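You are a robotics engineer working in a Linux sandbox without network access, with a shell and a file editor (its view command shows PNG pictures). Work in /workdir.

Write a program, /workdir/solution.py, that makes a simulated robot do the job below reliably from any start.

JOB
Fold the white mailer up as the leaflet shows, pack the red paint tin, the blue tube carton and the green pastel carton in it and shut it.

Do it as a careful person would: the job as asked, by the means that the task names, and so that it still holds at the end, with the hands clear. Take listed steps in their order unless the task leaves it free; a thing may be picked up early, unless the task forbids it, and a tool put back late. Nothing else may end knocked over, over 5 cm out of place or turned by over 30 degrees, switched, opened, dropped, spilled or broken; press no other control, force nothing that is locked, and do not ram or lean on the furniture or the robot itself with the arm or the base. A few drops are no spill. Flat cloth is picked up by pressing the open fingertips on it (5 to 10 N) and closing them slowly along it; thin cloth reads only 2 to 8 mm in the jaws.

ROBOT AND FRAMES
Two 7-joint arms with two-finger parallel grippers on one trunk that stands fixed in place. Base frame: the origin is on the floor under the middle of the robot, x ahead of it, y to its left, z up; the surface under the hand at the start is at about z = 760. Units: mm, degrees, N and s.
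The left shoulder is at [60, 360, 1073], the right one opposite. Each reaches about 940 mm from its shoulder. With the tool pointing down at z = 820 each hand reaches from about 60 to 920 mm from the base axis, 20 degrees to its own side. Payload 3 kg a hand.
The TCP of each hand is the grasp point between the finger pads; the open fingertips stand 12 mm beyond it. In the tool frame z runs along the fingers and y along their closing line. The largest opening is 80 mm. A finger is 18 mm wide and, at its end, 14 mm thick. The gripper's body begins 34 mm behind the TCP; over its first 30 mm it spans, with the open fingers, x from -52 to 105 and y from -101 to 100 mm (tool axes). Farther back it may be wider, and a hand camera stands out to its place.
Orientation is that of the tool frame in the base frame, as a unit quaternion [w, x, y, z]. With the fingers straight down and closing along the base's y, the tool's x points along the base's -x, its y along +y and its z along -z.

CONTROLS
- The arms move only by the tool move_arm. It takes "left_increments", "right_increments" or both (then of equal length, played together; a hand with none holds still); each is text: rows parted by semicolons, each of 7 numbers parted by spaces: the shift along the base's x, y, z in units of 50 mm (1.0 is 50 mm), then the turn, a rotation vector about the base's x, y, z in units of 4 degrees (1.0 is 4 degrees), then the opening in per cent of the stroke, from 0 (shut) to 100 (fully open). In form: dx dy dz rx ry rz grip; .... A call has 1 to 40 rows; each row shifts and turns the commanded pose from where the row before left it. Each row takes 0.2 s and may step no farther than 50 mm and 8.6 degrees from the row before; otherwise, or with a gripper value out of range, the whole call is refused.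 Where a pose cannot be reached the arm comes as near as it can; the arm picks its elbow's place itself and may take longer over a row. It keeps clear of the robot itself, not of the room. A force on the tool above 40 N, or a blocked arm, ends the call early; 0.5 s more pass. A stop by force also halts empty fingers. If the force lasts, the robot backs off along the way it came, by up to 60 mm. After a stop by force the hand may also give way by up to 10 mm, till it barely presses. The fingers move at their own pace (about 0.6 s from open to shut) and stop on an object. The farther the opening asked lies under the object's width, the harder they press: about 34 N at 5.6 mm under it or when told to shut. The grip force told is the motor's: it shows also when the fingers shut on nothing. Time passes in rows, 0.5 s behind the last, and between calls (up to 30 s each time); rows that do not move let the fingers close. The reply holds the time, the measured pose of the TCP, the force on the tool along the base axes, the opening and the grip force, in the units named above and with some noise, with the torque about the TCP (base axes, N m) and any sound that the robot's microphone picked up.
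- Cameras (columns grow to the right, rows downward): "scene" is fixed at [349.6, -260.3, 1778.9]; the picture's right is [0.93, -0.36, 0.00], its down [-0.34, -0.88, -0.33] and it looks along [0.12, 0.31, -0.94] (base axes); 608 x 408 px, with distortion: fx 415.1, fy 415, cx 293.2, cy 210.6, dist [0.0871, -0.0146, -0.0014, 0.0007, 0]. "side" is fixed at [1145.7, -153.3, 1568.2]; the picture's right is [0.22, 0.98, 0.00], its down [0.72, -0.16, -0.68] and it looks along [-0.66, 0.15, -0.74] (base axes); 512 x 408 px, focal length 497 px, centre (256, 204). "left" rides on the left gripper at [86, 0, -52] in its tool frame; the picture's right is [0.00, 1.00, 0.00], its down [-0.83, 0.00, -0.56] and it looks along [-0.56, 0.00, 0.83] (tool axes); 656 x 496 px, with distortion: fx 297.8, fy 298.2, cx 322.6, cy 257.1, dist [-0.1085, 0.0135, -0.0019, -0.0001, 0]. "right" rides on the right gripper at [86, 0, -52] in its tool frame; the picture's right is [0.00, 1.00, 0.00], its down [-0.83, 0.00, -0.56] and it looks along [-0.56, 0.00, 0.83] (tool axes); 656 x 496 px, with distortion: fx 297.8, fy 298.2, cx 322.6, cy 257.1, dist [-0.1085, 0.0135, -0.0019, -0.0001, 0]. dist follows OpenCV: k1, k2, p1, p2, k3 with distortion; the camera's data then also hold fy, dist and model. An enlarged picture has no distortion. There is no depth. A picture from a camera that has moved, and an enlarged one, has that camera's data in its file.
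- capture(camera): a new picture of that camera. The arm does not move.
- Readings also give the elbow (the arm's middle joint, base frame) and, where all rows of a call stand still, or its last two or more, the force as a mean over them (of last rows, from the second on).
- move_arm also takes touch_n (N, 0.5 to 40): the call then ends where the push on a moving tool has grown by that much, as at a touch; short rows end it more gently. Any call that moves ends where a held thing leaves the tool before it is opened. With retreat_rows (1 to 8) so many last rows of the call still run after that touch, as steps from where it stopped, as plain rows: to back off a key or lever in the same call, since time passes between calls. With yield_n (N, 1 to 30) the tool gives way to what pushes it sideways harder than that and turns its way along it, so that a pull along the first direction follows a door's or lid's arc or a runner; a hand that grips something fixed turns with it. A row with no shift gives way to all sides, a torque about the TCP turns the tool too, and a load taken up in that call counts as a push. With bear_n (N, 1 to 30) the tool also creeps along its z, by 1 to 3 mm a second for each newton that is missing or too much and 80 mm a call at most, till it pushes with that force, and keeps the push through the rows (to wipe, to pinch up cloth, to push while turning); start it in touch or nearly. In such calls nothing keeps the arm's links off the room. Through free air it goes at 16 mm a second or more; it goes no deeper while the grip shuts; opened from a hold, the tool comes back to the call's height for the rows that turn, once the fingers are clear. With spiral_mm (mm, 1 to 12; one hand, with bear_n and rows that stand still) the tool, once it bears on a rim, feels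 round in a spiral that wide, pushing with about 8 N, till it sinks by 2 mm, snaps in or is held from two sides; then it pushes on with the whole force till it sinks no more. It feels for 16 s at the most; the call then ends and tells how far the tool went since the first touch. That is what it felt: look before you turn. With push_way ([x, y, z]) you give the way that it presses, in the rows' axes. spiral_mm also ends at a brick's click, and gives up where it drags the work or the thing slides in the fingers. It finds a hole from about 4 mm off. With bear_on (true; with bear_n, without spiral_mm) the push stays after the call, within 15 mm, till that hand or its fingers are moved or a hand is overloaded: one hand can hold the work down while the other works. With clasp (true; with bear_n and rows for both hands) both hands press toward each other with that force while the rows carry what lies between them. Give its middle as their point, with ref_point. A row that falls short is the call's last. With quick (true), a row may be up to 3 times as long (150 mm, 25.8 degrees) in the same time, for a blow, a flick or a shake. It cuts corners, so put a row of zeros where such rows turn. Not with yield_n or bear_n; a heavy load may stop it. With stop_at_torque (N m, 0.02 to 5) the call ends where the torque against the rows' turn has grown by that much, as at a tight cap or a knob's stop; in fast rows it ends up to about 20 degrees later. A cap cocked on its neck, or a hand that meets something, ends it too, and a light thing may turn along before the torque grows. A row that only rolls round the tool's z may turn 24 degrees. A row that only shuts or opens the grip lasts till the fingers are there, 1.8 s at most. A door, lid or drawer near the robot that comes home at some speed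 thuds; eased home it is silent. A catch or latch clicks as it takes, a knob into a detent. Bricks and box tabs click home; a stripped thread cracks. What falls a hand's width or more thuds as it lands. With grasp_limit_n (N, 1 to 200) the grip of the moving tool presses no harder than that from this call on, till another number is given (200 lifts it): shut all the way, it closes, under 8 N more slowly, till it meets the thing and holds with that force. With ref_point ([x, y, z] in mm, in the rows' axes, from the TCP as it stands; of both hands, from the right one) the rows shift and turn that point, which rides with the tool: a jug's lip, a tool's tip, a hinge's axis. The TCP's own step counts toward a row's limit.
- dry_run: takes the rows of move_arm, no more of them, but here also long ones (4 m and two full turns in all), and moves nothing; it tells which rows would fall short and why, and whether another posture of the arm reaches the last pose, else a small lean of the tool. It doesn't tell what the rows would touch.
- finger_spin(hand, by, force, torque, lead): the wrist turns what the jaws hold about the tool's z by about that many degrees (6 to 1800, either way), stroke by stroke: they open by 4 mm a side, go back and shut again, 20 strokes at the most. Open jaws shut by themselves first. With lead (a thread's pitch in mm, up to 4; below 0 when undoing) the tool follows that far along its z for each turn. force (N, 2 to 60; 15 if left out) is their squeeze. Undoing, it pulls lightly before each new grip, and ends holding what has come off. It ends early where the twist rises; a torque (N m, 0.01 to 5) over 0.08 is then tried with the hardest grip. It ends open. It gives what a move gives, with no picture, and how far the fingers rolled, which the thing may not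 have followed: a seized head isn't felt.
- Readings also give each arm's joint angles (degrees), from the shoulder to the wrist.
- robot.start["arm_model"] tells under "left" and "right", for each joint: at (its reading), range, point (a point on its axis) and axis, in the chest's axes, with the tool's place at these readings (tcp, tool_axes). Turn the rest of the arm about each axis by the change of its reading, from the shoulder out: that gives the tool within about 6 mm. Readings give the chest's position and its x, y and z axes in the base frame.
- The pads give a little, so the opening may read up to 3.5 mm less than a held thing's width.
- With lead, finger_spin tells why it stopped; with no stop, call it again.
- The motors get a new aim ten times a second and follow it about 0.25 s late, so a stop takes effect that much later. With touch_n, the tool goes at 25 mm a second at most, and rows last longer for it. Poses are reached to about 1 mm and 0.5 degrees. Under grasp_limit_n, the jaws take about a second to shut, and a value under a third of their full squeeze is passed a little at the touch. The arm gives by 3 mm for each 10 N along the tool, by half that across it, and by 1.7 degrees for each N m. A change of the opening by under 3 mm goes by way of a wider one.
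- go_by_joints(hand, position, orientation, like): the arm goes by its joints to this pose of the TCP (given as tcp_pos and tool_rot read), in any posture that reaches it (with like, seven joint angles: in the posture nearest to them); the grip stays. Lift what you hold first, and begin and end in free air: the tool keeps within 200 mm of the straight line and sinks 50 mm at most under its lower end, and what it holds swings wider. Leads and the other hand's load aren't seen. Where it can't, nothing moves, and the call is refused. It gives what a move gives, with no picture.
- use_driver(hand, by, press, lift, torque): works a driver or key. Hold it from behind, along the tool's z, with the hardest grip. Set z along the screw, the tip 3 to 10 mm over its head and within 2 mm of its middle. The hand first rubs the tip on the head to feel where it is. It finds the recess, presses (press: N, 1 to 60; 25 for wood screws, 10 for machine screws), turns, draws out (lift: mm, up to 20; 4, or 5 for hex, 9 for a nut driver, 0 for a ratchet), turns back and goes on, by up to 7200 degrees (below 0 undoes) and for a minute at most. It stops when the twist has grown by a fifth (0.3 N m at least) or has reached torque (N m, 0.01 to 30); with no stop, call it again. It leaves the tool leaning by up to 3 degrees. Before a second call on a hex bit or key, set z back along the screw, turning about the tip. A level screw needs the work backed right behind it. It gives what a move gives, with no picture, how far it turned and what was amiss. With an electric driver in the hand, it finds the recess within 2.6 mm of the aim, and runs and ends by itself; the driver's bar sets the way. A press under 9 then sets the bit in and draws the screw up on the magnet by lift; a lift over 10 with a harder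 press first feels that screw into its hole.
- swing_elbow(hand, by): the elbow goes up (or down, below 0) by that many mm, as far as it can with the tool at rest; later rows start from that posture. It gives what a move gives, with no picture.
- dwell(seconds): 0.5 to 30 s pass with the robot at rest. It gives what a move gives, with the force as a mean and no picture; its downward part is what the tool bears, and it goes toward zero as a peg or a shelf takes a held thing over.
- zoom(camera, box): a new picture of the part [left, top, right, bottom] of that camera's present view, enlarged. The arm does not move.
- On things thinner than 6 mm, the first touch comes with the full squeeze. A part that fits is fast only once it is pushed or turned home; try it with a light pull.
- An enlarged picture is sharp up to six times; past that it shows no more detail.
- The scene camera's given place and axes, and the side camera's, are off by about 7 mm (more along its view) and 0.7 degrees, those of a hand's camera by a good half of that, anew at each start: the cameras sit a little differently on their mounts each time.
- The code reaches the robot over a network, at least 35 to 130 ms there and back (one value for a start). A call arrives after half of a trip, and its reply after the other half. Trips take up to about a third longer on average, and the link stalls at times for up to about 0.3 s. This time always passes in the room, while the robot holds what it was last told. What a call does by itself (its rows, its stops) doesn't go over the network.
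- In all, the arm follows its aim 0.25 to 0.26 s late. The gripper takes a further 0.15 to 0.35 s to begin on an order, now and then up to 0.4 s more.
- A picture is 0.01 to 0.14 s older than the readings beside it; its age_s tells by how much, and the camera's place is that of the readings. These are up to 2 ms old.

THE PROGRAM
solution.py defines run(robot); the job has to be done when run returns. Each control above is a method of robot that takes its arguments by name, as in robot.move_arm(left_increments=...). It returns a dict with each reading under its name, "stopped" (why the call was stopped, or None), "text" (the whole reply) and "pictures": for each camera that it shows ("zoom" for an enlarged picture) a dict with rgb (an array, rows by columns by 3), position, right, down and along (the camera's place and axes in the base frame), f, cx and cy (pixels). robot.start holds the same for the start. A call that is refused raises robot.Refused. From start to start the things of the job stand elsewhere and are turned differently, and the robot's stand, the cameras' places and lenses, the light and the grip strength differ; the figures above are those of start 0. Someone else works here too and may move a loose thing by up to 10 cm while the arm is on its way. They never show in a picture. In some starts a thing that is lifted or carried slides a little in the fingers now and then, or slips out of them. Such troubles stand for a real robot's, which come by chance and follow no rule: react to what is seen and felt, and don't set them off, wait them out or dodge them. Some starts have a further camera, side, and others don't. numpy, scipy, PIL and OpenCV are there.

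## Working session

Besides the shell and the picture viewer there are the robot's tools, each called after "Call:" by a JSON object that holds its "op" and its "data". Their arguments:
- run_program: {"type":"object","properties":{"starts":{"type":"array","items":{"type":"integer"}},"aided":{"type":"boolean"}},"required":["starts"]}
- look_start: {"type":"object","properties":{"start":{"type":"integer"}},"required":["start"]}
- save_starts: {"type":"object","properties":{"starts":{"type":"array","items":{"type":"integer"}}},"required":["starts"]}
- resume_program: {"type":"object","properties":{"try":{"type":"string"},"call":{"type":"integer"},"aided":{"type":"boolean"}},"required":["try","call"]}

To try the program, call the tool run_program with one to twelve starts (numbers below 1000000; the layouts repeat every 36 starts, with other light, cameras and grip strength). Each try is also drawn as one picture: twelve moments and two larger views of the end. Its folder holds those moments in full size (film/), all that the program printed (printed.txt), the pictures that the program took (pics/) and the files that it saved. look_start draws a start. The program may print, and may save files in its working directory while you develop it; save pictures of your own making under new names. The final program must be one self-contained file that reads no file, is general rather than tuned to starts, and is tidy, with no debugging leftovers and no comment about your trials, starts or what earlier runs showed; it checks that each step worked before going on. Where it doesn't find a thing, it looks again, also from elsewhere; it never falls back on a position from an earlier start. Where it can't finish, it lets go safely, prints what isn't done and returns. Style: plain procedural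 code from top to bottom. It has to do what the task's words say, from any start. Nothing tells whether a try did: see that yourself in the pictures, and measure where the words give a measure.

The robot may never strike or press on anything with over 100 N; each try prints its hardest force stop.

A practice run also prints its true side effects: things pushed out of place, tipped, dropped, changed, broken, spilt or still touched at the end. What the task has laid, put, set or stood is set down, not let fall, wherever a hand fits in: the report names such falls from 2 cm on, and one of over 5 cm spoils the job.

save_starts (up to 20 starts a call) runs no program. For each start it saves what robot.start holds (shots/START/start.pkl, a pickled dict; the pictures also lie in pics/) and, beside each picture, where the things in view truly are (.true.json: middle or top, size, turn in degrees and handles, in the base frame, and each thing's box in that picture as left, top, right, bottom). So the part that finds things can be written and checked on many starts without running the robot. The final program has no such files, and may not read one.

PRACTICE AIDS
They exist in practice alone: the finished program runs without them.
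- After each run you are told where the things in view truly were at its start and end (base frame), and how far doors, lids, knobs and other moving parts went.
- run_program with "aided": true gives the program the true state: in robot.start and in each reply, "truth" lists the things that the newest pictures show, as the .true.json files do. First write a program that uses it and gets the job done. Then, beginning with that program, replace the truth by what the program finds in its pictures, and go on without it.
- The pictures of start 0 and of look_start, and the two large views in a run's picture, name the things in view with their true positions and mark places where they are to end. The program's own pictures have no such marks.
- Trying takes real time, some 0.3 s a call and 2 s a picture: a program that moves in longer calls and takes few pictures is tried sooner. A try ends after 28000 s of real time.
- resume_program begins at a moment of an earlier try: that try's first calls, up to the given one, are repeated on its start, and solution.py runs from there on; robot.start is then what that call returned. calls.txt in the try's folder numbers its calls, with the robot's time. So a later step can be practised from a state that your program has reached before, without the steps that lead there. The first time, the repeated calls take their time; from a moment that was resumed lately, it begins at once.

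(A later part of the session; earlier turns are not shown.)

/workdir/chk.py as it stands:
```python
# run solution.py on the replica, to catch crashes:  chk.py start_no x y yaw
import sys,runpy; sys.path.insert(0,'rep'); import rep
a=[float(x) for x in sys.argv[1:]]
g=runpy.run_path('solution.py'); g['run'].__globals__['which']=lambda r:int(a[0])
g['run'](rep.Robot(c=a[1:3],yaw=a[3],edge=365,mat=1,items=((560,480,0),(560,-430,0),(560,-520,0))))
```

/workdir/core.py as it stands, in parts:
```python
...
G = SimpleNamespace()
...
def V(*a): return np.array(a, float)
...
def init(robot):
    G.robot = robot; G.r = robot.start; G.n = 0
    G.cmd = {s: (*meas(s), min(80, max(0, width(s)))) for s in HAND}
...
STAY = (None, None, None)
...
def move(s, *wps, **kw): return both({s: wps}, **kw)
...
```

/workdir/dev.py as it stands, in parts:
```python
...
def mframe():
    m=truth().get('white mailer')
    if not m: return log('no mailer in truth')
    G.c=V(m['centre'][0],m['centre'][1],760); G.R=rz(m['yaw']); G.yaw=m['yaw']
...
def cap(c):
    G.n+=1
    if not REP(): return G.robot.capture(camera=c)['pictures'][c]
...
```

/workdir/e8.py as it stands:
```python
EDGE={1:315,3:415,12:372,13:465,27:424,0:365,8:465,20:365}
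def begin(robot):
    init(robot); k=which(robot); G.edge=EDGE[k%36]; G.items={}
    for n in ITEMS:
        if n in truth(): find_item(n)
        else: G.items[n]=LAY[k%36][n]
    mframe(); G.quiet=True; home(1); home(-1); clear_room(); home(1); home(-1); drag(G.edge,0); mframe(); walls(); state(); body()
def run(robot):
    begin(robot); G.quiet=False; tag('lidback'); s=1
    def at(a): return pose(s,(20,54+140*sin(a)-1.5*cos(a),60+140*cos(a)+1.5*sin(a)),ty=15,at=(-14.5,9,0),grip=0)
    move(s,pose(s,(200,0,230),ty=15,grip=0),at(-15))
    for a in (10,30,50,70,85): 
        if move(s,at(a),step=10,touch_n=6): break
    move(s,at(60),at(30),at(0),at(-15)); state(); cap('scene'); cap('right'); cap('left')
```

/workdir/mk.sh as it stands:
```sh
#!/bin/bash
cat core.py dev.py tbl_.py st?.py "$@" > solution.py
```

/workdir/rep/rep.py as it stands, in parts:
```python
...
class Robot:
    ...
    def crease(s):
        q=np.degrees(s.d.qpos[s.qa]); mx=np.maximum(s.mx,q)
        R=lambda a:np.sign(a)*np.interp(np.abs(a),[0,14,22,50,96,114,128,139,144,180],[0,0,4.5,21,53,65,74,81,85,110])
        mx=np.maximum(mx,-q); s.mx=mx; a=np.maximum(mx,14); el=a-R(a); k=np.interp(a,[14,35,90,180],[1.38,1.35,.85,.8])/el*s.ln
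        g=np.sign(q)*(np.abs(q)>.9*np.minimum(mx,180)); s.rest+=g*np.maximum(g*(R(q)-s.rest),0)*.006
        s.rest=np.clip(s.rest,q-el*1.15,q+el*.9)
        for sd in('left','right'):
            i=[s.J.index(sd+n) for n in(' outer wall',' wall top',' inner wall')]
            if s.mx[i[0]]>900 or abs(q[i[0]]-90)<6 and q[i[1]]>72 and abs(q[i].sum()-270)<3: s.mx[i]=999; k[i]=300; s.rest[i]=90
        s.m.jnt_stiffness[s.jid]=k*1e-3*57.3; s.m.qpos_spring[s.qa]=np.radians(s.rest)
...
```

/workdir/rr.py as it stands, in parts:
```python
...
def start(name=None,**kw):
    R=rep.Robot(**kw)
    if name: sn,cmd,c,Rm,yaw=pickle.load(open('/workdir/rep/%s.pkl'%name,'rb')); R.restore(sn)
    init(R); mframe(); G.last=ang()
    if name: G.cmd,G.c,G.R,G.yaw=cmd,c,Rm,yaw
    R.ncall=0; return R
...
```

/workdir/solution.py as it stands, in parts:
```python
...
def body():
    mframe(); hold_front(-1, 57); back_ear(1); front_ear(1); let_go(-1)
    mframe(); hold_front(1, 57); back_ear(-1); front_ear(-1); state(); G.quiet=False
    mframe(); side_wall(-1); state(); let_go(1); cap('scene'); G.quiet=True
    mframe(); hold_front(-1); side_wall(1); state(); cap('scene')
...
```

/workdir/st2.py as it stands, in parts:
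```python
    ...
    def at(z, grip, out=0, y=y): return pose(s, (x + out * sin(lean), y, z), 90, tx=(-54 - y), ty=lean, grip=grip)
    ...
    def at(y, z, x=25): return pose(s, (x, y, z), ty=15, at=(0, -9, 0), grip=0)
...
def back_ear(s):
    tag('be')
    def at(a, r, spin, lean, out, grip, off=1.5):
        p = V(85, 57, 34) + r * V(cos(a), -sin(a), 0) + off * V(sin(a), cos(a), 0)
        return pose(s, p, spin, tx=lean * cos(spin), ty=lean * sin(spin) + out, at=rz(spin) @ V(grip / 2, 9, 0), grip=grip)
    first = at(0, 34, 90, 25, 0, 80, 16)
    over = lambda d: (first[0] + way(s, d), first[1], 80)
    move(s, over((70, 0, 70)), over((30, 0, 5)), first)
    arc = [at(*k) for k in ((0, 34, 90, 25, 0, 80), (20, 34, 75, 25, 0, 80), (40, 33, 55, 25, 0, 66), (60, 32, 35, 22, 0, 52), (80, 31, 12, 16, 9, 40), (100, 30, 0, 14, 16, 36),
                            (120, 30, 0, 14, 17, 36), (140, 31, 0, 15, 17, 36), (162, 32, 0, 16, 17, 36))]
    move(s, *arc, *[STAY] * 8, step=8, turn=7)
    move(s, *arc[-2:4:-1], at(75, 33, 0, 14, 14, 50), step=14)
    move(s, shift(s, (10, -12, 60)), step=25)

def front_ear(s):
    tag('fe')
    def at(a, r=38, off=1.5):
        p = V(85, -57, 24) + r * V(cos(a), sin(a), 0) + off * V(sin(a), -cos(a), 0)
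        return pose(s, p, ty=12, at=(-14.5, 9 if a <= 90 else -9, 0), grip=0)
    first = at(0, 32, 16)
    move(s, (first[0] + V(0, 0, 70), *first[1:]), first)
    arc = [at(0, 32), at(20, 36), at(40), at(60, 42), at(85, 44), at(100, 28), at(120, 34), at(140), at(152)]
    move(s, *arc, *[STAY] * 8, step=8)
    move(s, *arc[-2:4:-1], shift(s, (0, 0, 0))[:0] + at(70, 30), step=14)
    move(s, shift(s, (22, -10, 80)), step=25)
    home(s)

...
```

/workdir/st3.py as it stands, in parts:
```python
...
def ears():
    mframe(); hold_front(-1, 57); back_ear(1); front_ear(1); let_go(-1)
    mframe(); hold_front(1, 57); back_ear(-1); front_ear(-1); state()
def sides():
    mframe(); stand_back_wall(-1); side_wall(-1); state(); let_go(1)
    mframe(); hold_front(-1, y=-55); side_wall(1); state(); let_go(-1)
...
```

View /workdir/v/o.png

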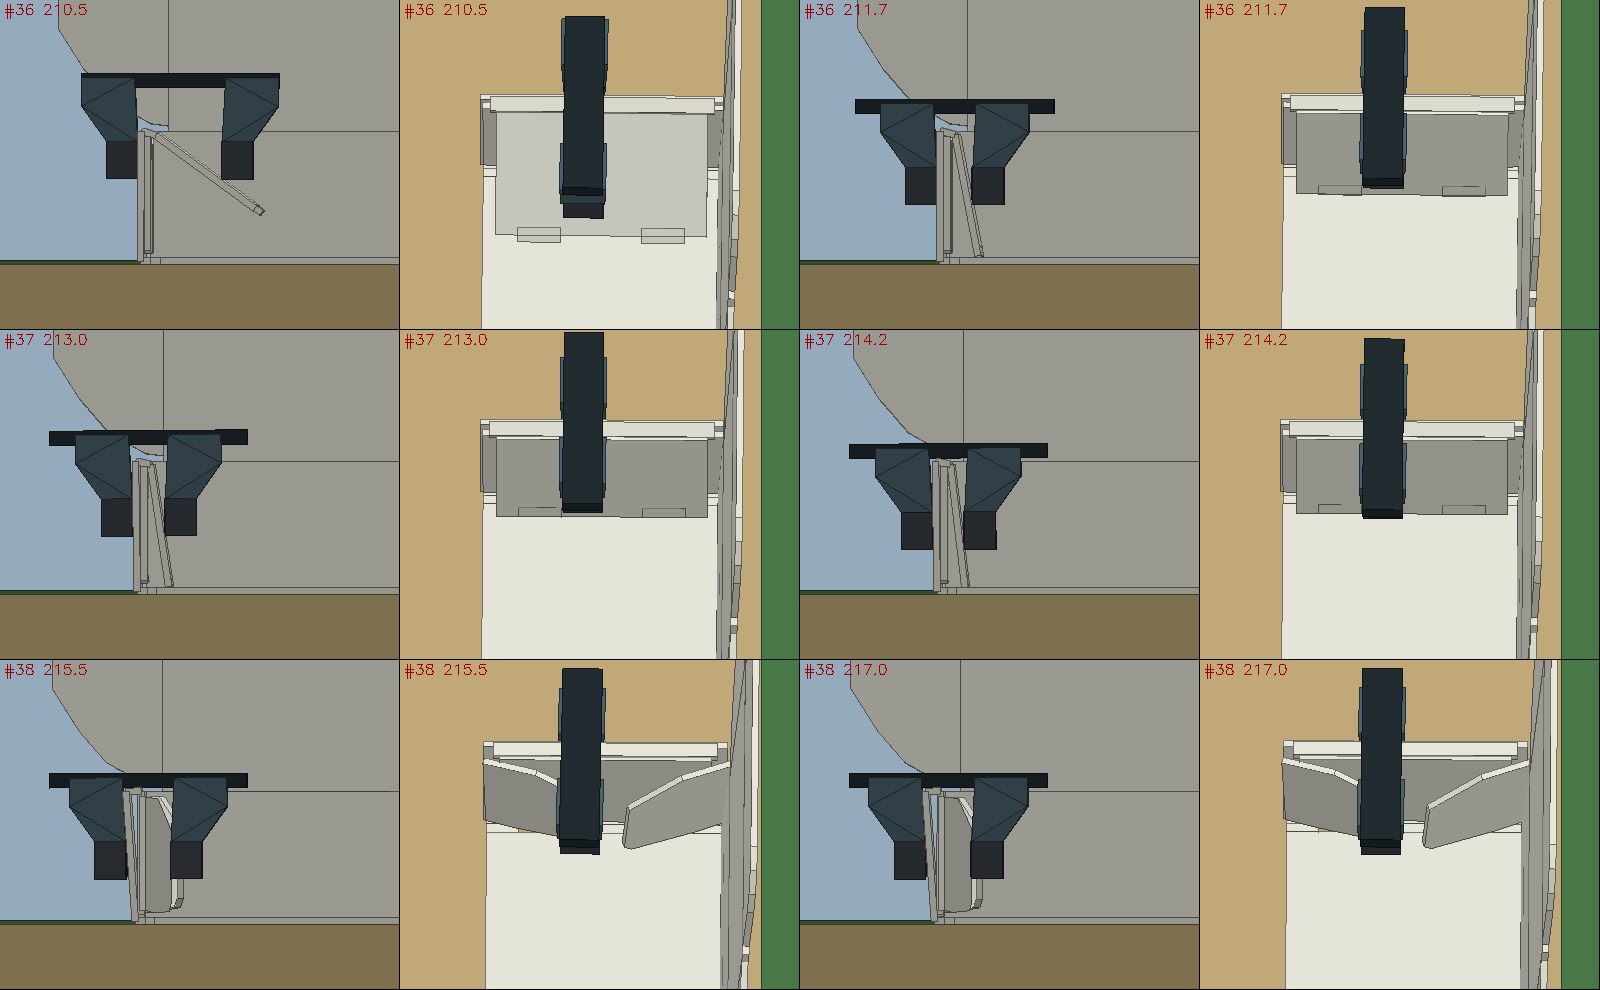

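```bash
cd /workdir; python3 - <<'E'
s=open('rep/rep.py').read()
s=s.replace("if s.mx[i[0]]>900 or abs(q[i[0]]-90)<6 and q[i[1]]>72 and abs(q[i].sum()-270)<3: s.mx[i]=999; k[i]=300; s.rest[i]=90",
"""if s.mx[i[0]]>900: s.rest[i]=old[i]+np.clip(90-old[i],-.1,.1); k[i]=100
            elif abs(q[i[0]]-90)<6 and q[i[1]]>72 and abs(q[i].sum()-270)<3: s.mx[i]=999; k[i]=100; s.rest[i]=q[i]""")
s=s.replace("q=np.degrees(s.d.qpos[s.qa]); mx=np.maximum(s.mx,q)","q=np.degrees(s.d.qpos[s.qa]); mx=np.maximum(s.mx,q); old=s.rest.copy()")
open('rep/rep.py','w').write(s)
s=open('e8.py').read()
s=s[:s.index('; body()')]+'''
def run(robot):
    begin(robot); ears(); G.quiet=False; sides(); cap('scene'); cap('side') if 'side' in robot.start['pictures'] else 0
'''
open('e8.py','w').write(s)
E
./mk.sh e8.py; time python3 chk.py 0 513 66 -82 > v/c.txt; ./wr v/c.txt
```

```text
STATE bw=85 fw=84 lbe=-0 lfe=-0 liw=0 llw=0 low=0 lwt=-0 lid=-0 rbe=-0 rfe=-0 riw=0 rlw=0 row=0 rwt=-0 tf=0
STATE bw=86 fw=90 lbe=89 lfe=92 liw=0 llw=-0 low=0 lwt=-0 lid=0 rbe=89 rfe=92 riw=-0 rlw=-0 row=0 rwt=-0 tf=0
STATE bw=87 fw=90 lbe=90 lfe=91 liw=90 llw=-0 low=90 lwt=90 lid=0 rbe=89 rfe=92 riw=0 rlw=-0 row=0 rwt=-0 tf=0
STATE bw=87 fw=89 lbe=90 lfe=91 liw=90 llw=-0 low=90 lwt=90 lid=0 rbe=90 rfe=91 riw=90 rlw=-0 row=90 rwt=90 tf=0
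#30B l:lim>j7:12; #30B l:miss>x:21; #30B w:near>w6-hb:30; #70nudge l:body>llw:1; #70nudge r:block>rlw:1; #70nudge l:block>llw:1; #70nudge r:body>rlw:5; #78side w:near>hb-w6:31; #81side l:padfP>low:40; #96side r:padfP>riwt:48; #97side w:near>blk-hb:28; #97side w:near>w6-hb:37; #100side r:padfN>row:42; 
real	0m50.242s
user	0m49.645s
sys	0m0.063s
```

Call:
{"op": "run_program", "data": {"starts": [0,8], "aided": true}}

```text
start 0: the program ran to its end; ended at 341 s after 136 calls; force stops 1, the hardest at 49 N; side effects: none; picture: runs/028_start0/film.png
truly, at the start (base frame, mm): white mailer middle [513.0, 66.0, 762.0], turned -82.0 degrees; red paint tin middle [487.0, 376.0, 769.0], turned -70.0 degrees; white mailer inside top [517.0, 67.0, 764.0], turned -82.0 degrees; blue tube carton middle [555.0, -341.0, 768.0], turned -64.0 degrees; green pastel carton middle [587.0, -187.0, 768.0], turned -100.0 degrees; white mailer right inner wall middle [539.0, -115.0, 763.0], turned to -0.0 degrees (shut 90.0, open 0.0); white mailer right wall top middle [535.0, -83.0, 763.0], turned to -0.0 degrees (shut 90.0, open 0.0); white mailer left inner wall middle [487.0, 247.0, 762.0], turned to -0.0 degrees (shut 90.0, open 0.0); white mailer left wall top middle [492.0, 216.0, 762.0], turned to -0.0 degrees (shut 90.0, open 0.0); white mailer left back ear middle [579.0, 185.0, 763.0], turned to 0.0 degrees (shut 90.0, open 0.0); white mailer left outer wall middle [497.0, 183.0, 762.0], turned to -0.0 degrees (shut 90.0, open 0.0); white mailer right outer wall middle [530.0, -51.0, 763.0], turned to -0.0 degrees (shut 90.0, open 0.0); white mailer right back ear middle [610.0, -30.0, 763.0], turned to -0.0 degrees (shut 90.0, open 0.0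); white mailer right front ear middle [447.0, -53.0, 762.0], turned to -0.0 degrees (shut 90.0, open 0.0); white mailer left lid wing middle [664.0, 187.0, 764.0], turned to 0.0 degrees (shut 90.0, open 0.0); white mailer left front ear middle [417.0, 162.0, 762.0], turned to 0.0 degrees (shut 90.0, open 0.0)
truly, at the end (base frame, mm): white mailer middle [636.0, -2.0, 763.0], turned -97.0 degrees; red paint tin middle [474.0, 401.0, 769.0], turned 0.0 degrees; white mailer inside top [640.0, -2.0, 765.0], turned -97.0 degrees; blue tube carton middle [547.0, -281.0, 768.0], turned -64.0 degrees; green pastel carton middle [446.0, -402.0, 768.0], turned 180.0 degrees; white mailer right wall top middle [619.0, -127.0, 812.0], turned to 34.6 degrees (shut 90.0, open 0.0); white mailer right inner wall middle [622.0, -102.0, 829.0], turned to 66.8 degrees (shut 90.0, open 0.0); white mailer left inner wall middle [649.0, 111.0, 827.0], turned to 69.9 degrees (shut 90.0, open 0.0); white mailer right lid wing middle [689.0, -108.0, 875.0], turned to -0.2 degrees (shut 90.0, open 0.0); white mailer left wall top middle [652.0, 132.0, 805.0], turned to 29.6 degrees (shut 90.0, open 0.0); white mailer left front ear middle [601.0, 90.0, 798.0], turned to 86.0 degrees (shut 90.0, open 0.0); white mailer right front ear middle [579.0, -83.0, 797.0], turned to 83.5 degrees (shut 90.0, open 0.0); white mailer right outer wall middle [622.0, -108.0, 786.0], turned to 50.3 degrees (shut 90.0, open 0.0); white mailer left outer wall middle [650.0, 108.0, 783.0], turned to 40.4 degrees (shut 90.0, open 0.0); white mailer left lid wing middle [714.0, 87.0, 876.0], turned to -0.1 degrees (shut 90.0, open 0.0); white mailer right back ear middle [660.0, -95.0, 796.0], turned to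 79.2 degrees (shut 90.0, open 0.0)
truly, parts that move: white mailer right inner wall turns from 90 (shut) to 0 (open) degrees: -0 at the start, -0 to 115.9 on the way, 66.8 at the end; white mailer right wall top turns from 90 (shut) to 0 (open) degrees: -0 at the start, -0.1 to 66.7 on the way, 34.6 at the end; white mailer left inner wall turns from 90 (shut) to 0 (open) degrees: -0 at the start, -0 to 123.6 on the way, 69.9 at the end; white mailer left wall top turns from 90 (shut) to 0 (open) degrees: -0 at the start, -0.6 to 57.3 on the way, 29.6 at the end; white mailer left back ear turns from 90 (shut) to 0 (open) degrees: 0 at the start, -24.7 to 128.2 on the way, 73.8 at the end; white mailer left outer wall turns from 90 (shut) to 0 (open) degrees: -0 at the start, -0.5 to 90.5 on the way, 40.4 at the end; white mailer right outer wall turns from 90 (shut) to 0 (open) degrees: -0 at the start, -0.7 to 90.8 on the way, 50.3 at the end; white mailer right back ear turns from 90 (shut) to 0 (open) degrees: -0 at the start, -10.6 to 146.5 on the way, 79.2 at the end

start 8: the program ran to its end; ended at 346 s after 128 calls; force stops 0; side effects: none; picture: runs/028_start8/film.png
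truly, at the start (base frame, mm): white mailer middle [648.0, -182.0, 763.0], turned -30.0 degrees; red paint tin middle [651.0, 191.0, 769.0], turned -37.0 degrees; white mailer inside top [650.0, -178.0, 764.0], turned -30.0 degrees; blue tube carton middle [531.0, -389.0, 768.0], turned -176.0 degrees; green pastel carton middle [672.0, -416.0, 768.0], turned 103.0 degrees; white mailer left inner wall middle [489.0, -90.0, 762.0], turned to 0.0 degrees (shut 90.0, open 0.0); white mailer front wall middle [606.0, -254.0, 762.0], turned to 0.0 degrees (shut 90.0, open 0.0); white mailer left front ear middle [513.0, -199.0, 762.0], turned to 0.2 degrees (shut 90.0, open 0.0); white mailer left wall top middle [517.0, -106.0, 762.0], turned to 0.0 degrees (shut 90.0, open 0.0); white mailer left back ear middle [595.0, -56.0, 762.0], turned to 0.0 degrees (shut 90.0, open 0.0); white mailer left outer wall middle [545.0, -123.0, 762.0], turned to 0.2 degrees (shut 90.0, open 0.0); white mailer right front ear middle [701.0, -307.0, 763.0], turned to -0.0 degrees (shut 90.0, open 0.0); white mailer left lid wing middle [645.0, 11.0, 763.0], turned to -0.0 degrees (shut 90.0, open 0.0); white mailer right outer wall middle [750.0, -240.0, 763.0], turned to 0.0 degrees (shut 90.0, open 0.0); white mailer right wall top middle [778.0, -257.0, 764.0], turned to -0.0 degrees (shut 90.0, open 0.0); white mailer back wall middle [689.0, -109.0, 763.0], turned to -0.0 degrees (shut 90.0, open 0.0)
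truly, at the end (base frame, mm): white mailer middle [593.0, 3.0, 761.0], turned -90.0 degrees; red paint tin middle [662.0, 401.0, 769.0], turned 0.0 degrees; white mailer inside top [597.0, 3.0, 763.0], turned -90.0 degrees; blue tube carton middle [545.0, -399.0, 768.0], turned 180.0 degrees; green pastel carton middle [672.0, -416.0, 768.0], turned 103.0 degrees; white mailer left inner wall middle [592.0, 118.0, 828.0], turned to 64.7 degrees (shut 90.0, open 0.0); white mailer left wall top middle [592.0, 137.0, 804.0], turned to 27.2 degrees (shut 90.0, open 0.0); white mailer right wall top middle [593.0, -123.0, 811.0], turned to 30.1 degrees (shut 90.0, open 0.0); white mailer right inner wall middle [593.0, -100.0, 830.0], turned to 64.4 degrees (shut 90.0, open 0.0); white mailer left lid wing middle [685.0, 102.0, 866.0], turned to -0.0 degrees (shut 90.0, open 0.0); white mailer left outer wall middle [592.0, 114.0, 781.0], turned to 41.5 degrees (shut 90.0, open 0.0); white mailer left front ear middle [556.0, 90.0, 794.0], turned to 85.3 degrees (shut 90.0, open 0.0); white mailer right lid wing middle [686.0, -95.0, 866.0], turned to -0.0 degrees (shut 90.0, open 0.0); white mailer right outer wall middle [593.0, -104.0, 784.0], turned to 50.7 degrees (shut 90.0, open 0.0); white mailer right front ear middle [557.0, -83.0, 794.0], turned to 87.1 degrees (shut 90.0, open 0.0); white mailer left back ear middle [639.0, 99.0, 796.0], turned to 62.0 degrees (shut 90.0, open 0.0)
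truly, parts that move: white mailer left inner wall turns from 90 (shut) to 0 (open) degrees: 0 at the start, 0 to 111.5 on the way, 64.7 at the end; white mailer front wall turns from 90 (shut) to 0 (open) degrees: 0 at the start, 0 to 138.9 on the way, 88.7 at the end; white mailer left front ear turns from 90 (shut) to 0 (open) degrees: 0.2 at the start, -15.3 to 156.7 on the way, 85.3 at the end; white mailer left wall top turns from 90 (shut) to 0 (open) degrees: 0 at the start, -0.6 to 53 on the way, 27.2 at the end; white mailer left back ear turns from 90 (shut) to 0 (open) degrees: 0 at the start, -23.9 to 96.5 on the way, 62 at the end; white mailer left outer wall turns from 90 (shut) to 0 (open) degrees: 0.2 at the start, -0.5 to 90.4 on the way, 41.5 at the end; white mailer right front ear turns from 90 (shut) to 0 (open) degrees: -0 at the start, -8.5 to 159.2 on the way, 87.1 at the end; white mailer left lid wing turns from 90 (shut) to 0 (open) degrees: -0 at the start, -0.8 to 1 on the way, -0 at the end
```

```bash
cd /workdir; for s in 0 8; do echo == $s; cat $(find runs/028_start$s -name log.txt) | cut -c1-200 | sed 's/(the readings.*//' | head -40; done; cat dv.py
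```

```text
== 0
#58 t124 B (0 0 0)0/0 | fw=79 | r(-14.5 289.5 2.5) F(0.3 1.0 -0.7) STOP touch
STATE lbe=-10 lfe=-0 liw=0 llw=-0 low=0 lwt=-1 rfe=-0 riw=0 rlw=-0 row=0 rwt=0
STATE bw=74 fw=88 lbe=66 lfe=86 lid=7 rbe=79 rfe=84 riw=0 rlw=-0 row=0 rwt=0
#100 t255 nudge (0 -1 0)0/0 | bw=88 fw=89 lfe=86 lid=7 rbe=79 rfe=84 | l(200.6 118.5 202.3) F(-0.2 -0.1 0.6)
#101 t258 side (0 -1 0)0/0 |  | l(232.0 -8.1 7.3) F(-0.2 -0.2 0.1)
#102 t259  (0 -1 0)0/0 |  | l(231.2 -6.7 0.5) F(-0.1 -0.8 1.0) STOP touch
#103 t261  (0 -1 0)0/0 | lbe=66 | l(225.1 -6.5 0.6) F(2.9 0.1 0.4)
#104 t262  (0 -1 0)0/0 |  | l(224.9 -6.6 0.6) F(4.4 1.2 -0.9)
#105 t266  (0 -1 0)0/0 | liw=6 low=5 lwt=6 | l(218.2 -6.7 15.0) F(2.6 1.7 -0.8)
#106 t269  (1 -1 0)0/0 | lbe=68 liw=13 low=28 lwt=13 | l(177.7 -10.9 61.1) F(1.8 0.1 0.1)
#107 t275  (1 0 0)-1/0 | lbe=92 lfe=90 liw=15 low=90 lwt=25 | l(73.5 -10.4 93.7) F(2.1 -2.6 0.8)
#108 t278  (1 0 0)-1/0 | bw=74 lbe=96 liw=67 lwt=57 | l(65.0 -8.1 37.9) F(1.0 0.4 2.6)
#109 t280  (1 0 0)-1/0 | lbe=89 liw=117 lwt=46 | l(79.4 -7.2 30.7) F(-2.0 1.3 15.5) w17.9
#110 t283  (1 0 0)-1/0 | liw=115 lwt=49 | l(79.7 -7.2 30.2) F(-3.1 -2.0 21.3) w17.3
#111 t285  (1 0 0)-1/0 | bw=76 liw=124 lwt=53 | l(82.9 -7.4 28.1) F(1.8 -2.0 17.2) w10.2
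#112 t288  (-1 -1 0)0/0 | lfe=86 liw=70 low=51 lwt=30 | l(144.2 -59.5 120.1) F(-0.1 0.1 0.3)
#113 t290  (-1 -1 0)0/0 |  | l(248.7 -50.3 188.0) F(-0.4 -0.7 0.2)
STATE bw=77 fw=89 lfe=86 liw=70 lid=7 rbe=79 rfe=84 riw=0 rlw=-0 row=0 rwt=0
#114 t292  (-1 -1 0)0/0 |  | r(199.5 -111.0 146.8) F(0.8 0.2 0.3)
#115 t294  (-1 -1 0)0/0 | lbe=76 | r(252.2 -50.0 188.3) F(-0.4 0.6 -0.2)
#116 t297 hold (-6 1 0)-1/0 | bw=85 fw=82 lbe=82 lwt=27 | l(44.6 -54.3 64.4) F(0.8 -0.5 4.1) w12.4 STOP  row 13 (left hand): the force on the tool passed its limit at 49 N 
#117 t299  (-5 4 0)-1/0 | fw=84 | l(44.5 -54.2 64.4) F(-0.1 -0.7 5.2)
#118 t300  (-5 4 0)-1/0 |  | l(44.4 -54.1 64.3) F(1.7 -1.3 11.7)
#119 t302 side (-5 4 0)-1/0 |  | r(232.4 -4.6 8.4) F(0.3 -0.7 -0.1)
#120 t304  (-5 4 0)-1/0 |  | r(233.2 -5.0 0.7) F(0.2 -0.9 0.0) STOP touch
#121 t305  (-5 4 0)-1/0 |  | r(224.7 -4.8 1.1) F(-0.7 -0.2 -0.7)
#122 t307  (-5 4 0)-1/0 |  | r(220.0 -4.7 0.5) F(5.0 1.2 0.2)
#123 t309  (-5 4 0)-1/0 |  | r(219.9 -4.7 0.5) F(4.0 0.4 -0.3)
#124 t312  (-6 4 0)-1/0 | riw=7 row=5 rwt=7 | r(212.4 -4.5 15.0) F(4.3 0.8 0.1)
#125 t315  (-7 4 0)-1/0 | riw=12 row=24 rwt=15 | r(174.6 -9.2 56.5) F(5.0 1.0 1.7)
#126 t321  (-9 8 0)2/0 | fw=82 rbe=93 rfe=93 row=91 | r(74.4 -11.1 94.1) F(1.6 -0.7 0.1)
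#127 t324  (-9 8 0)2/0 | low=48 rbe=90 rfe=90 riw=68 rwt=63 | r(65.7 -9.0 37.8) F(-1.1 0.6 1.6)
#128 t327  (-5 9 0)0/0 | riw=112 rwt=67 | r(81.5 -9.2 24.5) F(-7.0 -1.4 3.8)
#129 t329  (-5 9 0)0/0 | bw=81 riw=116 rwt=64 | r(81.3 -8.1 18.1) F(-0.9 -5.5 22.9)
#130 t331  (-5 9 0)0/0 |  | r(80.1 -7.9 18.3) F(-7.9 -1.0 19.8) w8.8
#131 t334  (6 30 6)-6/7 | fw=56 lbe=76 low=43 rfe=84 riw=67 row=51 rwt=35 | r(145.4 -58.0 108.1) F(-0.1 0.0 0.5)
#132 t336  (4 39 10)-5/11 | fw=51 low=40 lwt=30 | r(252.0 -50.9 189.3) F(-0.2 -0.6 -0.6)
STATE bw=80 fw=51 lbe=74 lfe=86 liw=71 llw=-0 low=40 lwt=30 lid=6 rfe=84 riw=67
#133 t339  (4 46 2)-7/1 | fw=63 rbe=79 | l(202.5 -111.1 133.1) F(-0.5 0.1 0.1)
#134 t341  (4 46 2)-7/1 |  | l(247.5 -49.4 188.8) F(-0.2 0.3 -0.6)
== 8
#52 t126 B (0 0 0)0/0 | fw=78 | r(-14.5 289.7 2.1) F(0.4 -1.2 1.9) STOP touch
STATE lfe=-1 liw=0 llw=-0 low=0 lwt=-0 rbe=-10 rfe=-1 riw=0 rlw=-0 row=0 rwt=0
STATE bw=82 fw=89 lbe=52 lfe=85 lid=7 rbe=78 rfe=87 riw=0 rlw=-0 row=0 rwt=0
#93 t258 nudge (-1 -1 0)1/0 | bw=87 fw=89 lfe=85 lid=7 rbe=78 rfe=87 | l(198.7 119.6 204.9) F(0.4 -0.1 -0.3)
#94 t261 side (-1 -1 0)1/0 |  | l(233.8 -6.9 5.8) F(1.0 -0.0 0.0)
#95 t262  (-1 -1 0)1/0 |  | l(233.1 -7.0 0.4) F(0.8 0.6 0.3) STOP touch
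#96 t264  (-1 -1 0)1/0 | lbe=51 | l(225.8 -6.4 1.0) F(2.3 -0.5 -0.4)
#97 t266  (-1 -1 0)0/0 |  | l(225.4 -6.0 1.0) F(3.6 -0.3 0.0)
#98 t269  (-1 -1 0)1/0 | liw=6 low=5 lwt=7 | l(218.7 -6.4 15.0) F(3.9 -0.4 0.7)
#99 t272  (0 -1 0)0/0 | lbe=56 liw=15 low=26 lwt=15 | l(178.3 -11.5 61.2) F(3.3 -0.2 1.0)
#100 t278  (0 0 0)0/0 | lbe=92 lfe=90 liw=17 low=90 lwt=24 | l(72.6 -10.0 95.5) F(1.9 -0.8 1.1)
#101 t281  (0 0 0)0/0 | bw=65 lbe=95 liw=71 lwt=53 | l(65.3 -9.1 38.3) F(0.9 -0.1 2.7)
#102 t284  (0 0 0)0/0 | lbe=89 liw=110 lwt=37 | l(76.3 -8.3 33.6) F(-8.9 -2.1 19.5) w27.2
#103 t286  (0 0 0)0/0 |  | l(76.5 -8.2 33.7) F(-8.4 -1.4 19.8) w27.1
#104 t289  (0 0 0)0/0 |  | l(76.8 -8.2 33.7) F(-10.5 -0.6 20.6) w26.9
#105 t292  (-1 -1 0)1/0 | lfe=85 liw=65 low=47 lwt=27 | l(145.2 -57.4 124.4) F(0.3 -0.4 -1.3)
#106 t294  (-1 -1 0)1/0 |  | l(246.3 -57.7 186.3) F(0.4 1.0 0.2)
STATE bw=66 fw=89 lfe=85 liw=65 lid=7 rbe=78 rfe=87 riw=0 rlw=-0 row=1 rwt=0
#107 t297  (-1 -1 0)1/0 |  | r(202.2 -111.7 146.8) F(0.5 0.0 0.3)
#108 t299  (-1 -1 0)1/0 | lbe=66 | r(251.6 -47.4 187.8) F(-0.3 1.2 -0.3)
#109 t304 hold (0 0 0)0/0 | lbe=62 liw=82 low=42 lwt=32 | l(49.3 -55.1 37.0) F(0.8 0.0 2.6) w2.7
#110 t305  (0 0 0)0/0 |  | l(49.2 -55.0 36.9) F(1.7 -0.4 4.7) w2.7
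#111 t306  (0 0 0)0/0 |  | l(49.2 -54.8 36.9) F(2.4 -3.4 12.8) w2.7
#112 t309 side (0 0 0)0/0 |  | r(229.2 -4.8 9.5) F(0.8 -1.0 0.4)
#113 t310  (0 0 0)0/0 |  | r(229.8 -5.2 0.5) F(0.1 0.3 0.2) STOP touch
#114 t312  (0 0 0)0/0 |  | r(225.0 -5.6 0.6) F(4.1 0.7 0.0)
#115 t313  (0 0 0)0/0 |  | r(224.8 -5.3 0.5) F(3.8 1.1 0.0)
#116 t317  (0 0 0)0/0 | riw=6 row=6 rwt=7 | r(217.6 -5.3 15.1) F(4.3 1.0 0.7)
#117 t320  (-1 1 0)0/0 | riw=12 row=28 rwt=12 | r(178.2 -9.9 60.3) F(2.0 0.7 -0.2)
#118 t326  (-1 1 0)1/0 | rbe=92 rfe=90 riw=15 row=90 rwt=24 | r(73.9 -10.0 94.8) F(1.7 -1.7 0.9)
#119 t329  (-1 1 0)1/0 | rbe=95 riw=73 rwt=51 | r(65.2 -7.8 38.5) F(-0.3 0.1 2.1)
#120 t332  (-1 1 0)1/0 | rbe=89 riw=109 rwt=37 | r(75.3 -8.3 33.5) F(-13.1 -0.4 19.4) w28.4
#121 t334  (-1 1 0)1/0 |  | r(75.5 -8.3 33.5) F(-11.9 -1.5 20.9) w28.0
#122 t336  (0 1 0)1/0 | riw=111 rwt=35 | r(75.8 -8.3 33.5) F(-13.4 -4.5 23.8) w28.0
#123 t339  (0 1 0)0/0 | rfe=87 riw=64 row=51 rwt=30 | r(144.7 -58.5 121.2) F(-0.2 0.4 0.2)
#124 t341  (0 1 0)0/0 |  | r(252.6 -52.0 186.8) F(0.8 0.2 0.6)
STATE bw=66 fw=89 lbe=62 lfe=85 liw=81 llw=-0 low=42 lwt=33 lid=7 rfe=87 riw=64
#125 t344  (0 1 0)0/0 | liw=65 lwt=27 | l(201.1 -112.3 148.5) F(0.7 -0.3 -0.7)
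#126 t346  (0 1 0)0/0 |  | l(247.2 -50.7 187.3) F(-0.7 -0.0 -0.7)
# dv.py run_start a b keys [p]   : angles (and poses with p) from dump
import sys,glob,pickle,numpy as np
from scipy.spatial.transform import Rotation as Rot
D=pickle.load(open(sorted(glob.glob('runs/%s/**/dump.pkl'%sys.argv[1],recursive=True))[-1],'rb'))
a,b=int(sys.argv[2]),int(sys.argv[3]); keys=sys.argv[4].split(','); P=len(sys.argv)>5
def sh(k): k=k.replace('white mailer ',''); return ''.join(w[0] for w in k.split()) if ' ' in k else k
f=lambda v:'('+' '.join('%.0f'%x for x in v).replace('-0','0')+')'
for d in D:
    if not a<=d['n']<=b: continue
    T={sh(t['name']):t for t in d.get('truth',[])}; o='%d%s:'%(d['n'],d['tag'])
    for k in keys:
        t=T.get(k)
        o+=' -' if t is None else ' %.0f'%t['now'] if 'now' in t else ' '+f(d['R'].T@(t['centre']-d['c']))+'%.0f/%.0f'%((t['yaw']-np.degrees(np.arctan2(d['R'][1,0],d['R'][0,0]))+180)%360-180,t.get('tilt',0))
    if P:
        for s in d['hands']:
            h='right' if s==1 else 'left'; q=d[h+'_tool_rot']; R=Rot.from_quat([*q[1:],q[0]]).as_matrix()
            o+=' %s%s F%s w%.1f'%(h[0],f(d['R'].T@(d[h+'_tcp_pos']+12*R[:,2]-d['c'])*(s,1,1)),f(d['R'].T@d[h+'_wrist_force']*(s,1,1)),d[h+'_gripper_width'])
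        if d['stopped']: o+=' STOP'+('' if 'touch_n' in d['kw'] else d['stopped'][9:75])
    print(o,end='\n' if P else ' | ')
```

```bash
cd /workdir; for s in 0 8; do python3 dv.py 028_start$s 55 125 bw,lid,lbe,rbe; echo; echo; done; ls runs/028_start8 runs/028_start8/film | head -30
```

```text
55B: 0 0 0 0 | 56B: 0 0 0 0 | 57B: 0 0 0 - | 58B: 0 0 0 - | 59: 0 0 0 - | 60: 0 1 0 - | 61: 4 5 0 - | 62: 41 16 0 - | 64: 147 14 -25 - | 65: 87 9 -11 -11 | 66: 87 9 -11 -11 | 67: - 9 -11 -11 | 68: - 9 - -11 | 69carry: 84 8 -10 - | 70carry: 83 8 -10 - | 71carry: - - -10 - | 72hold: 82 8 -10 - | 73hold: 82 8 -10 - | 74hold: 82 8 -10 - | 75be: - - -10 -10 | 76be: 70 7 - 146 | 77be: 70 - - 79 | 78be: - 7 -10 79 | 79fe: 70 - -10 79 | 80fe: 70 - -10 79 | 81fe: 70 - -10 79 | 82fe: 70 - -10 79 | 83fe: 70 7 -10 79 | 84fe: 70 7 -10 79 | 85fe: - - -10 - | 86fe: - - - 79 | 87hold: 71 7 - 79 | 88hold: 71 7 - 79 | 89hold: 71 7 - 79 | 90be: - - -14 79 | 91be: 62 7 128 79 | 92be: 79 - 65 79 | 93be: - 7 66 79 | 94fe: 74 - 66 79 | 95fe: 74 - 66 79 | 96fe: 74 - 66 79 | 97fe: 74 - 66 79 | 98fe: 74 7 66 79 | 100nudge: 88 7 - 79 | 101side: 88 7 - 79 | 102: 88 7 - 79 | 103: 88 - 66 79 | 104: 88 - 66 79 | 105: 87 - 66 79 | 106: - - 68 79 | 107: - - 92 79 | 108: 74 - 96 79 | 109: 74 - 89 79 | 110: 75 - 89 79 | 111: 76 - 90 79 | 112: 77 - - 79 | 113: 77 7 - 79 | 114: - - - 79 | 115: - - 76 - | 116hold: 85 6 82 79 | 117: 84 6 82 79 | 118: 84 6 82 79 | 119side: 84 6 82 - | 120: 84 6 82 - | 121: 84 6 82 - | 122: 84 6 82 - | 123: 84 6 82 - | 124: 84 6 82 - | 125: - - 82 79 | 

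55: 4 5 1 - | 56: 42 14 1 - | 58: 146 16 -24 - | 59: 87 9 -10 -10 | 60: 87 - -10 -10 | 61: - 9 -10 -10 | 62: 87 9 - -10 | 63carry: 84 8 -10 - | 64carry: 81 8 -10 - | 65carry: - - - -10 | 66hold: 79 8 -10 - | 67hold: 79 8 -10 - | 68hold: 79 8 -10 - | 69be: - - -10 -7 | 70be: 70 7 - 144 | 71be: 70 - - 78 | 72be: - 7 -10 78 | 73fe: 70 - -10 78 | 74fe: 70 - -10 78 | 75fe: 70 - -10 78 | 76fe: 70 - -10 78 | 77fe: 70 7 -10 78 | 78fe: - - -10 - | 79fe: - - - 78 | 80hold: 72 7 - 78 | 81hold: 72 7 - 78 | 82hold: 72 7 - 78 | 83be: - - -7 78 | 84be: 88 7 96 78 | 85be: 83 - 55 78 | 86be: - 7 52 78 | 87fe: 82 - 52 78 | 88fe: 82 - 52 78 | 89fe: 82 - 52 78 | 90fe: 82 - 52 78 | 91fe: 82 7 52 78 | 93nudge: 87 7 - 78 | 94side: 87 7 - 78 | 95: 87 7 - 78 | 96: 87 - 51 78 | 97: 87 - 51 78 | 98: 87 - 51 78 | 99: - - 56 78 | 100: - - 92 78 | 101: 65 - 95 78 | 102: 65 - 89 78 | 103: 65 - 89 78 | 104: 65 - 89 78 | 105: 66 - - 78 | 106: 66 7 - 78 | 107: - - - 78 | 108: - - 66 - | 109hold: 66 7 62 78 | 110: 66 7 62 78 | 111: 66 7 62 78 | 112side: 66 - 62 - | 113: 66 - 62 - | 114: 66 - 62 - | 115: 66 - 62 - | 116: 66 - 62 - | 117: - - 62 78 | 118: - - - 92 | 119: 66 - - 95 | 120: 66 - - 89 | 121: 66 - - 89 | 122: 66 - - 89 | 123: 66 - 62 - | 124: 66 7 62 - | 

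runs/028_start8:
calls.txt
dump.pkl
film
film.png
log.txt
pics
printed.txt
solution.py

runs/028_start8/film:
00_0s.png
01_17s.png
02_41s.png
03_63s.png
04_82s.png
05_105s.png
06_133s.png
07_172s.png
08_206s.png
09_245s.png
10_310s.png
11_346s.png
```

```bash
cd /workdir; for s in 0 8; do python3 dv.py 027_start$s 60 125 bw,lbe,rbe | tr '|' '\n' | grep be: | tr '\n' '|'; echo; done; python3 dv.py 028_start8 69 71 bw,rbe,wm p;  python3 dv.py 028_start8 83 85 bw,lbe,wm p; python3 dv.py 028_start0 90 92 bw,lbe,wm p; tail -n +83 runs/028_start8/calls.txt | head -4 | cut -c1-200
```

```text
 76be: - -1 -1 | 90be: - 2 78 |
 69be: - -1 -1 | 83be: - 2 79 |
69be: - -7 (-2 3 2)0/0 r(128 35 31) F(0 0 0) w80.2
70be: 70 144 (-2 3 1)0/0 r(40 38 36) F(0 -1 1) w36.2
71be: 70 78 (-2 3 2)0/0 r(71 16 38) F(0 1 0) w50.1
83be: - -7 (5 4 2)-4/0 l(130 34 33) F(9 1 1) w80.1
84be: 88 96 (15 19 1)-12/0 l(36 32 40) F(2 -9 6) w36.2
85be: 83 55 (4 5 1)-3/0 l(71 15 40) F(1 -1 1) w49.8
90be: - -14 (5 4 1)-3/0 l(132 36 30) F(9 2 1) w80.1
91be: 62 128 (4 7 1)-2/0 l(28 33 46) F(-12 -10 17) w33.5
92be: 79 65 (4 7 1)-2/0 l(71 16 40) F(3 -6 5) w50.0
83 225.6 s move_arm
84 232.4 s move_arm
85 234.3 s move_arm
86 235.5 s move_arm
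```

```bash
cd /workdir; python3 - <<'E'
s=open('st2.py').read()
s=s.replace("""    def at(a, r, spin, lean, out, grip, off=1.5):
        p = V(85, 57, 34) + r""","""    def at(a, r, spin, lean, out, grip, off=1.5):
        p = V(85, 57 + max(0, a - 110) * .2, 34) + r""")
s=s.replace("first = at(0, 34, 90, 25, 0, 80, 16)","first = at(0, 34, 90, 25, 0, 80, 30)")
s=s.replace("move(s, *arc, *[STAY] * 8, step=8, turn=7)","move(s, *arc, *[STAY] * 20, step=8, turn=7)")
s=s.replace("""at(140), at(152)]
    move(s, *arc, *[STAY] * 8, step=8)""","""at(140), at(154)]
    move(s, *arc, *[STAY] * 20, step=8)""")
open('st2.py','w').write(s)
open('e9.py','w').write('''def run(robot):
    init(robot); G.edge=465; mframe(); G.quiet=True; ears(); G.quiet=False; sides(); cap('scene')
''')
E
./mk.sh e9.py; sed -n 62,67p runs/028_start8/calls.txt
```

```text
62 167.1 s move_arm
63 171.9 s move_arm
64 177.1 s move_arm
65 178.9 s move_arm
66 183.3 s move_arm
67 184.7 s move_arm
```

Call:
{"op": "resume_program", "data": {"try": "028_start8", "call": 65, "aided": true}}

```text
start 8: the program ran to its end; ended at 360 s after 64 calls; force stops 0; side effects: none; picture: runs/029_start8/film.png
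truly, at the start (base frame, mm): white mailer middle [648.0, -182.0, 763.0], turned -30.0 degrees; red paint tin middle [651.0, 191.0, 769.0], turned -37.0 degrees; white mailer inside top [650.0, -178.0, 764.0], turned -30.0 degrees; blue tube carton middle [531.0, -389.0, 768.0], turned -176.0 degrees; green pastel carton middle [672.0, -416.0, 768.0], turned 103.0 degrees; white mailer left inner wall middle [489.0, -90.0, 762.0], turned to 0.0 degrees (shut 90.0, open 0.0); white mailer front wall middle [606.0, -254.0, 762.0], turned to 0.0 degrees (shut 90.0, open 0.0); white mailer left front ear middle [513.0, -199.0, 762.0], turned to 0.2 degrees (shut 90.0, open 0.0); white mailer left wall top middle [517.0, -106.0, 762.0], turned to 0.0 degrees (shut 90.0, open 0.0); white mailer left back ear middle [595.0, -56.0, 762.0], turned to 0.0 degrees (shut 90.0, open 0.0); white mailer left outer wall middle [545.0, -123.0, 762.0], turned to 0.2 degrees (shut 90.0, open 0.0); white mailer right front ear middle [701.0, -307.0, 763.0], turned to -0.0 degrees (shut 90.0, open 0.0); white mailer left lid wing middle [645.0, 11.0, 763.0], turned to -0.0 degrees (shut 90.0, open 0.0); white mailer right outer wall middle [750.0, -240.0, 763.0], turned to 0.0 degrees (shut 90.0, open 0.0); white mailer right wall top middle [778.0, -257.0, 764.0], turned to -0.0 degrees (shut 90.0, open 0.0); white mailer back wall middle [689.0, -109.0, 763.0], turned to -0.0 degrees (shut 90.0, open 0.0)
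truly, at the end (base frame, mm): white mailer middle [594.0, 12.0, 761.0], turned -89.0 degrees; red paint tin middle [661.0, 401.0, 769.0], turned 0.0 degrees; white mailer inside top [598.0, 12.0, 763.0], turned -89.0 degrees; blue tube carton middle [545.0, -399.0, 768.0], turned 180.0 degrees; green pastel carton middle [672.0, -416.0, 768.0], turned 103.0 degrees; white mailer left lid wing middle [648.0, 111.0, 873.0], turned to 0.3 degrees (shut 90.0, open 0.0); white mailer left wall top middle [594.0, 97.0, 821.0], turned to 81.2 degrees (shut 90.0, open 0.0); white mailer right lid wing middle [650.0, -86.0, 873.0], turned to -0.1 degrees (shut 90.0, open 0.0); white mailer left front ear middle [563.0, 97.0, 790.0], turned to 89.5 degrees (shut 90.0, open 0.0); white mailer right wall top middle [595.0, -73.0, 821.0], turned to 78.5 degrees (shut 90.0, open 0.0); white mailer left outer wall middle [593.0, 100.0, 791.0], turned to 89.6 degrees (shut 90.0, open 0.0); white mailer left inner wall middle [594.0, 93.0, 793.0], turned to 98.1 degrees (shut 90.0, open 0.0); white mailer left back ear middle [626.0, 97.0, 791.0], turned to 89.4 degrees (shut 90.0, open 0.0); white mailer right front ear middle [565.0, -74.0, 790.0], turned to 89.5 degrees (shut 90.0, open 0.0); white mailer right outer wall middle [595.0, -77.0, 791.0], turned to 89.6 degrees (shut 90.0, open 0.0); white mailer right inner wall middle [595.0, -70.0, 793.0], turned to 100.6 degrees (shut 90.0, open 0.0)
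truly, parts that move: white mailer left inner wall turns from 90 (shut) to 0 (open) degrees: 0 at the start, 0 to 99.5 on the way, 98.1 at the end; white mailer front wall turns from 90 (shut) to 0 (open) degrees: 0 at the start, 0 to 138.7 on the way, 88.8 at the end; white mailer left front ear turns from 90 (shut) to 0 (open) degrees: 0.2 at the start, -7.9 to 157.7 on the way, 89.5 at the end; white mailer left wall top turns from 90 (shut) to 0 (open) degrees: 0 at the start, -0.7 to 98.8 on the way, 81.2 at the end; white mailer left back ear turns from 90 (shut) to 0 (open) degrees: 0 at the start, -24.1 to 157 on the way, 89.4 at the end; white mailer left outer wall turns from 90 (shut) to 0 (open) degrees: 0.2 at the start, -0.6 to 90.4 on the way, 89.6 at the end; white mailer right front ear turns from 90 (shut) to 0 (open) degrees: -0 at the start, -7.9 to 160.6 on the way, 89.5 at the end; white mailer left lid wing turns from 90 (shut) to 0 (open) degrees: -0 at the start, -0.8 to 1.1 on the way, 0.3 at the end
```

```bash
cd /workdir; cat $(find runs/029_start8 -name log.txt) | cut -c1-170 | sed 's/(the readings.*//' | grep -v "^#.* |  | .*F(-\?0" | head -40; ls runs/029_start8/film runs/029_start8/pics
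```

```text
STATE bw=67 fw=89 lbe=91 lfe=91 lid=7 rbe=88 rfe=92 riw=0 rlw=-0 row=0 rwt=0
#29 t270 nudge (0 0 0)0/0 | bw=88 fw=89 lfe=91 lid=8 rbe=88 rfe=92 | l(200.4 117.5 202.2) F(-0.4 -0.1 -0.7)
#30 t274 side (0 0 0)0/0 |  | l(231.6 -5.9 6.3) F(-1.1 0.6 0.8)
#32 t277  (0 0 0)0/0 |  | l(225.2 -6.5 0.5) F(3.6 1.6 -0.1)
#33 t278  (0 0 0)0/0 |  | l(225.1 -6.6 0.5) F(4.4 1.5 -0.6)
#34 t281  (0 0 0)0/0 | liw=6 low=5 lwt=7 | l(217.6 -6.2 14.9) F(3.8 1.1 0.6)
#35 t284  (1 1 0)-1/0 | lbe=91 liw=10 low=30 lwt=11 | l(178.3 -10.7 61.1) F(2.2 -0.4 0.7)
#36 t291  (1 1 0)-1/0 | liw=12 low=90 lwt=27 | l(74.0 -10.4 94.3) F(1.2 -0.5 2.1)
#37 t294  (1 1 0)-1/0 | liw=21 lwt=99 | l(66.6 -7.1 39.1) F(-0.2 0.4 2.8)
#38 t297  (0 1 0)-1/0 | liw=88 lwt=80 | l(82.0 -8.5 27.1) F(-2.7 -4.2 9.4) w16.3
#39 t299  (0 1 0)-1/0 | liw=90 lwt=78 | l(81.6 -8.3 26.8) F(0.8 -8.1 20.9) w16.3
#40 t302  (0 1 0)-1/0 | liw=100 lwt=81 | l(84.9 -7.6 25.0) F(3.0 -3.1 17.4) w8.9 heard: click, click
STATE bw=86 fw=89 lfe=90 liw=98 lid=8 rbe=88 rfe=92 riw=0 rlw=-0 row=0 rwt=0
#45 t316 hold (0 0 0)1/1 |  | l(50.4 -55.2 37.7) F(-1.0 -1.0 0.0) w3.1
#47 t318  (0 0 0)1/0 |  | l(50.1 -55.1 36.4) F(1.0 -1.0 12.8) w3.1
#51 t325  (0 0 0)1/0 |  | r(221.4 -7.3 0.6) F(4.3 0.3 -0.4)
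#52 t327  (-1 0 0)1/0 |  | r(221.2 -6.9 0.8) F(3.2 -0.5 -0.2)
#53 t330  (-2 1 0)1/0 | riw=6 rwt=6 | r(219.2 -7.1 14.6) F(8.0 1.3 0.7)
#54 t333  (-3 1 0)1/0 | riw=9 row=32 rwt=10 | r(176.5 -13.1 62.6) F(1.8 0.6 -0.4)
#55 t340  (-2 2 0)2/0 | rbe=90 riw=12 row=90 rwt=25 | r(75.5 -9.5 93.5) F(1.5 -1.3 1.5)
#56 t343  (-2 2 0)1/0 | riw=24 rwt=99 | r(67.1 -7.2 37.7) F(0.0 0.7 2.5)
#57 t346  (0 1 0)1/0 | rfe=89 riw=82 rwt=84 | r(81.1 -7.3 27.7) F(-6.1 -0.4 11.0) w17.5
#58 t348  (0 1 0)1/0 |  | r(81.2 -7.3 27.7) F(-3.6 -3.0 21.8) w17.4
#59 t350  (0 1 0)1/0 | riw=91 rwt=78 | r(81.8 -7.2 27.6) F(-3.5 -5.4 23.8) w15.6
#61 t355  (0 2 0)1/0 | riw=101 | r(262.3 -53.3 189.3) F(0.1 0.7 0.4)
STATE bw=86 fw=89 lbe=89 lfe=90 liw=98 llw=0 low=90 lwt=81 lid=8 rfe=90 riw=101
#63 t360  (-1 1 0)1/0 |  | l(241.4 -51.6 189.2) F(1.0 0.6 0.7)
runs/029_start8/film:
00_0s.png
01_17s.png
02_43s.png
03_62s.png
04_83s.png
05_105s.png
06_134s.png
07_172s.png
08_213s.png
09_257s.png
10_324s.png
11_360s.png

runs/029_start8/pics:
164_scene.json
164_scene.png
```

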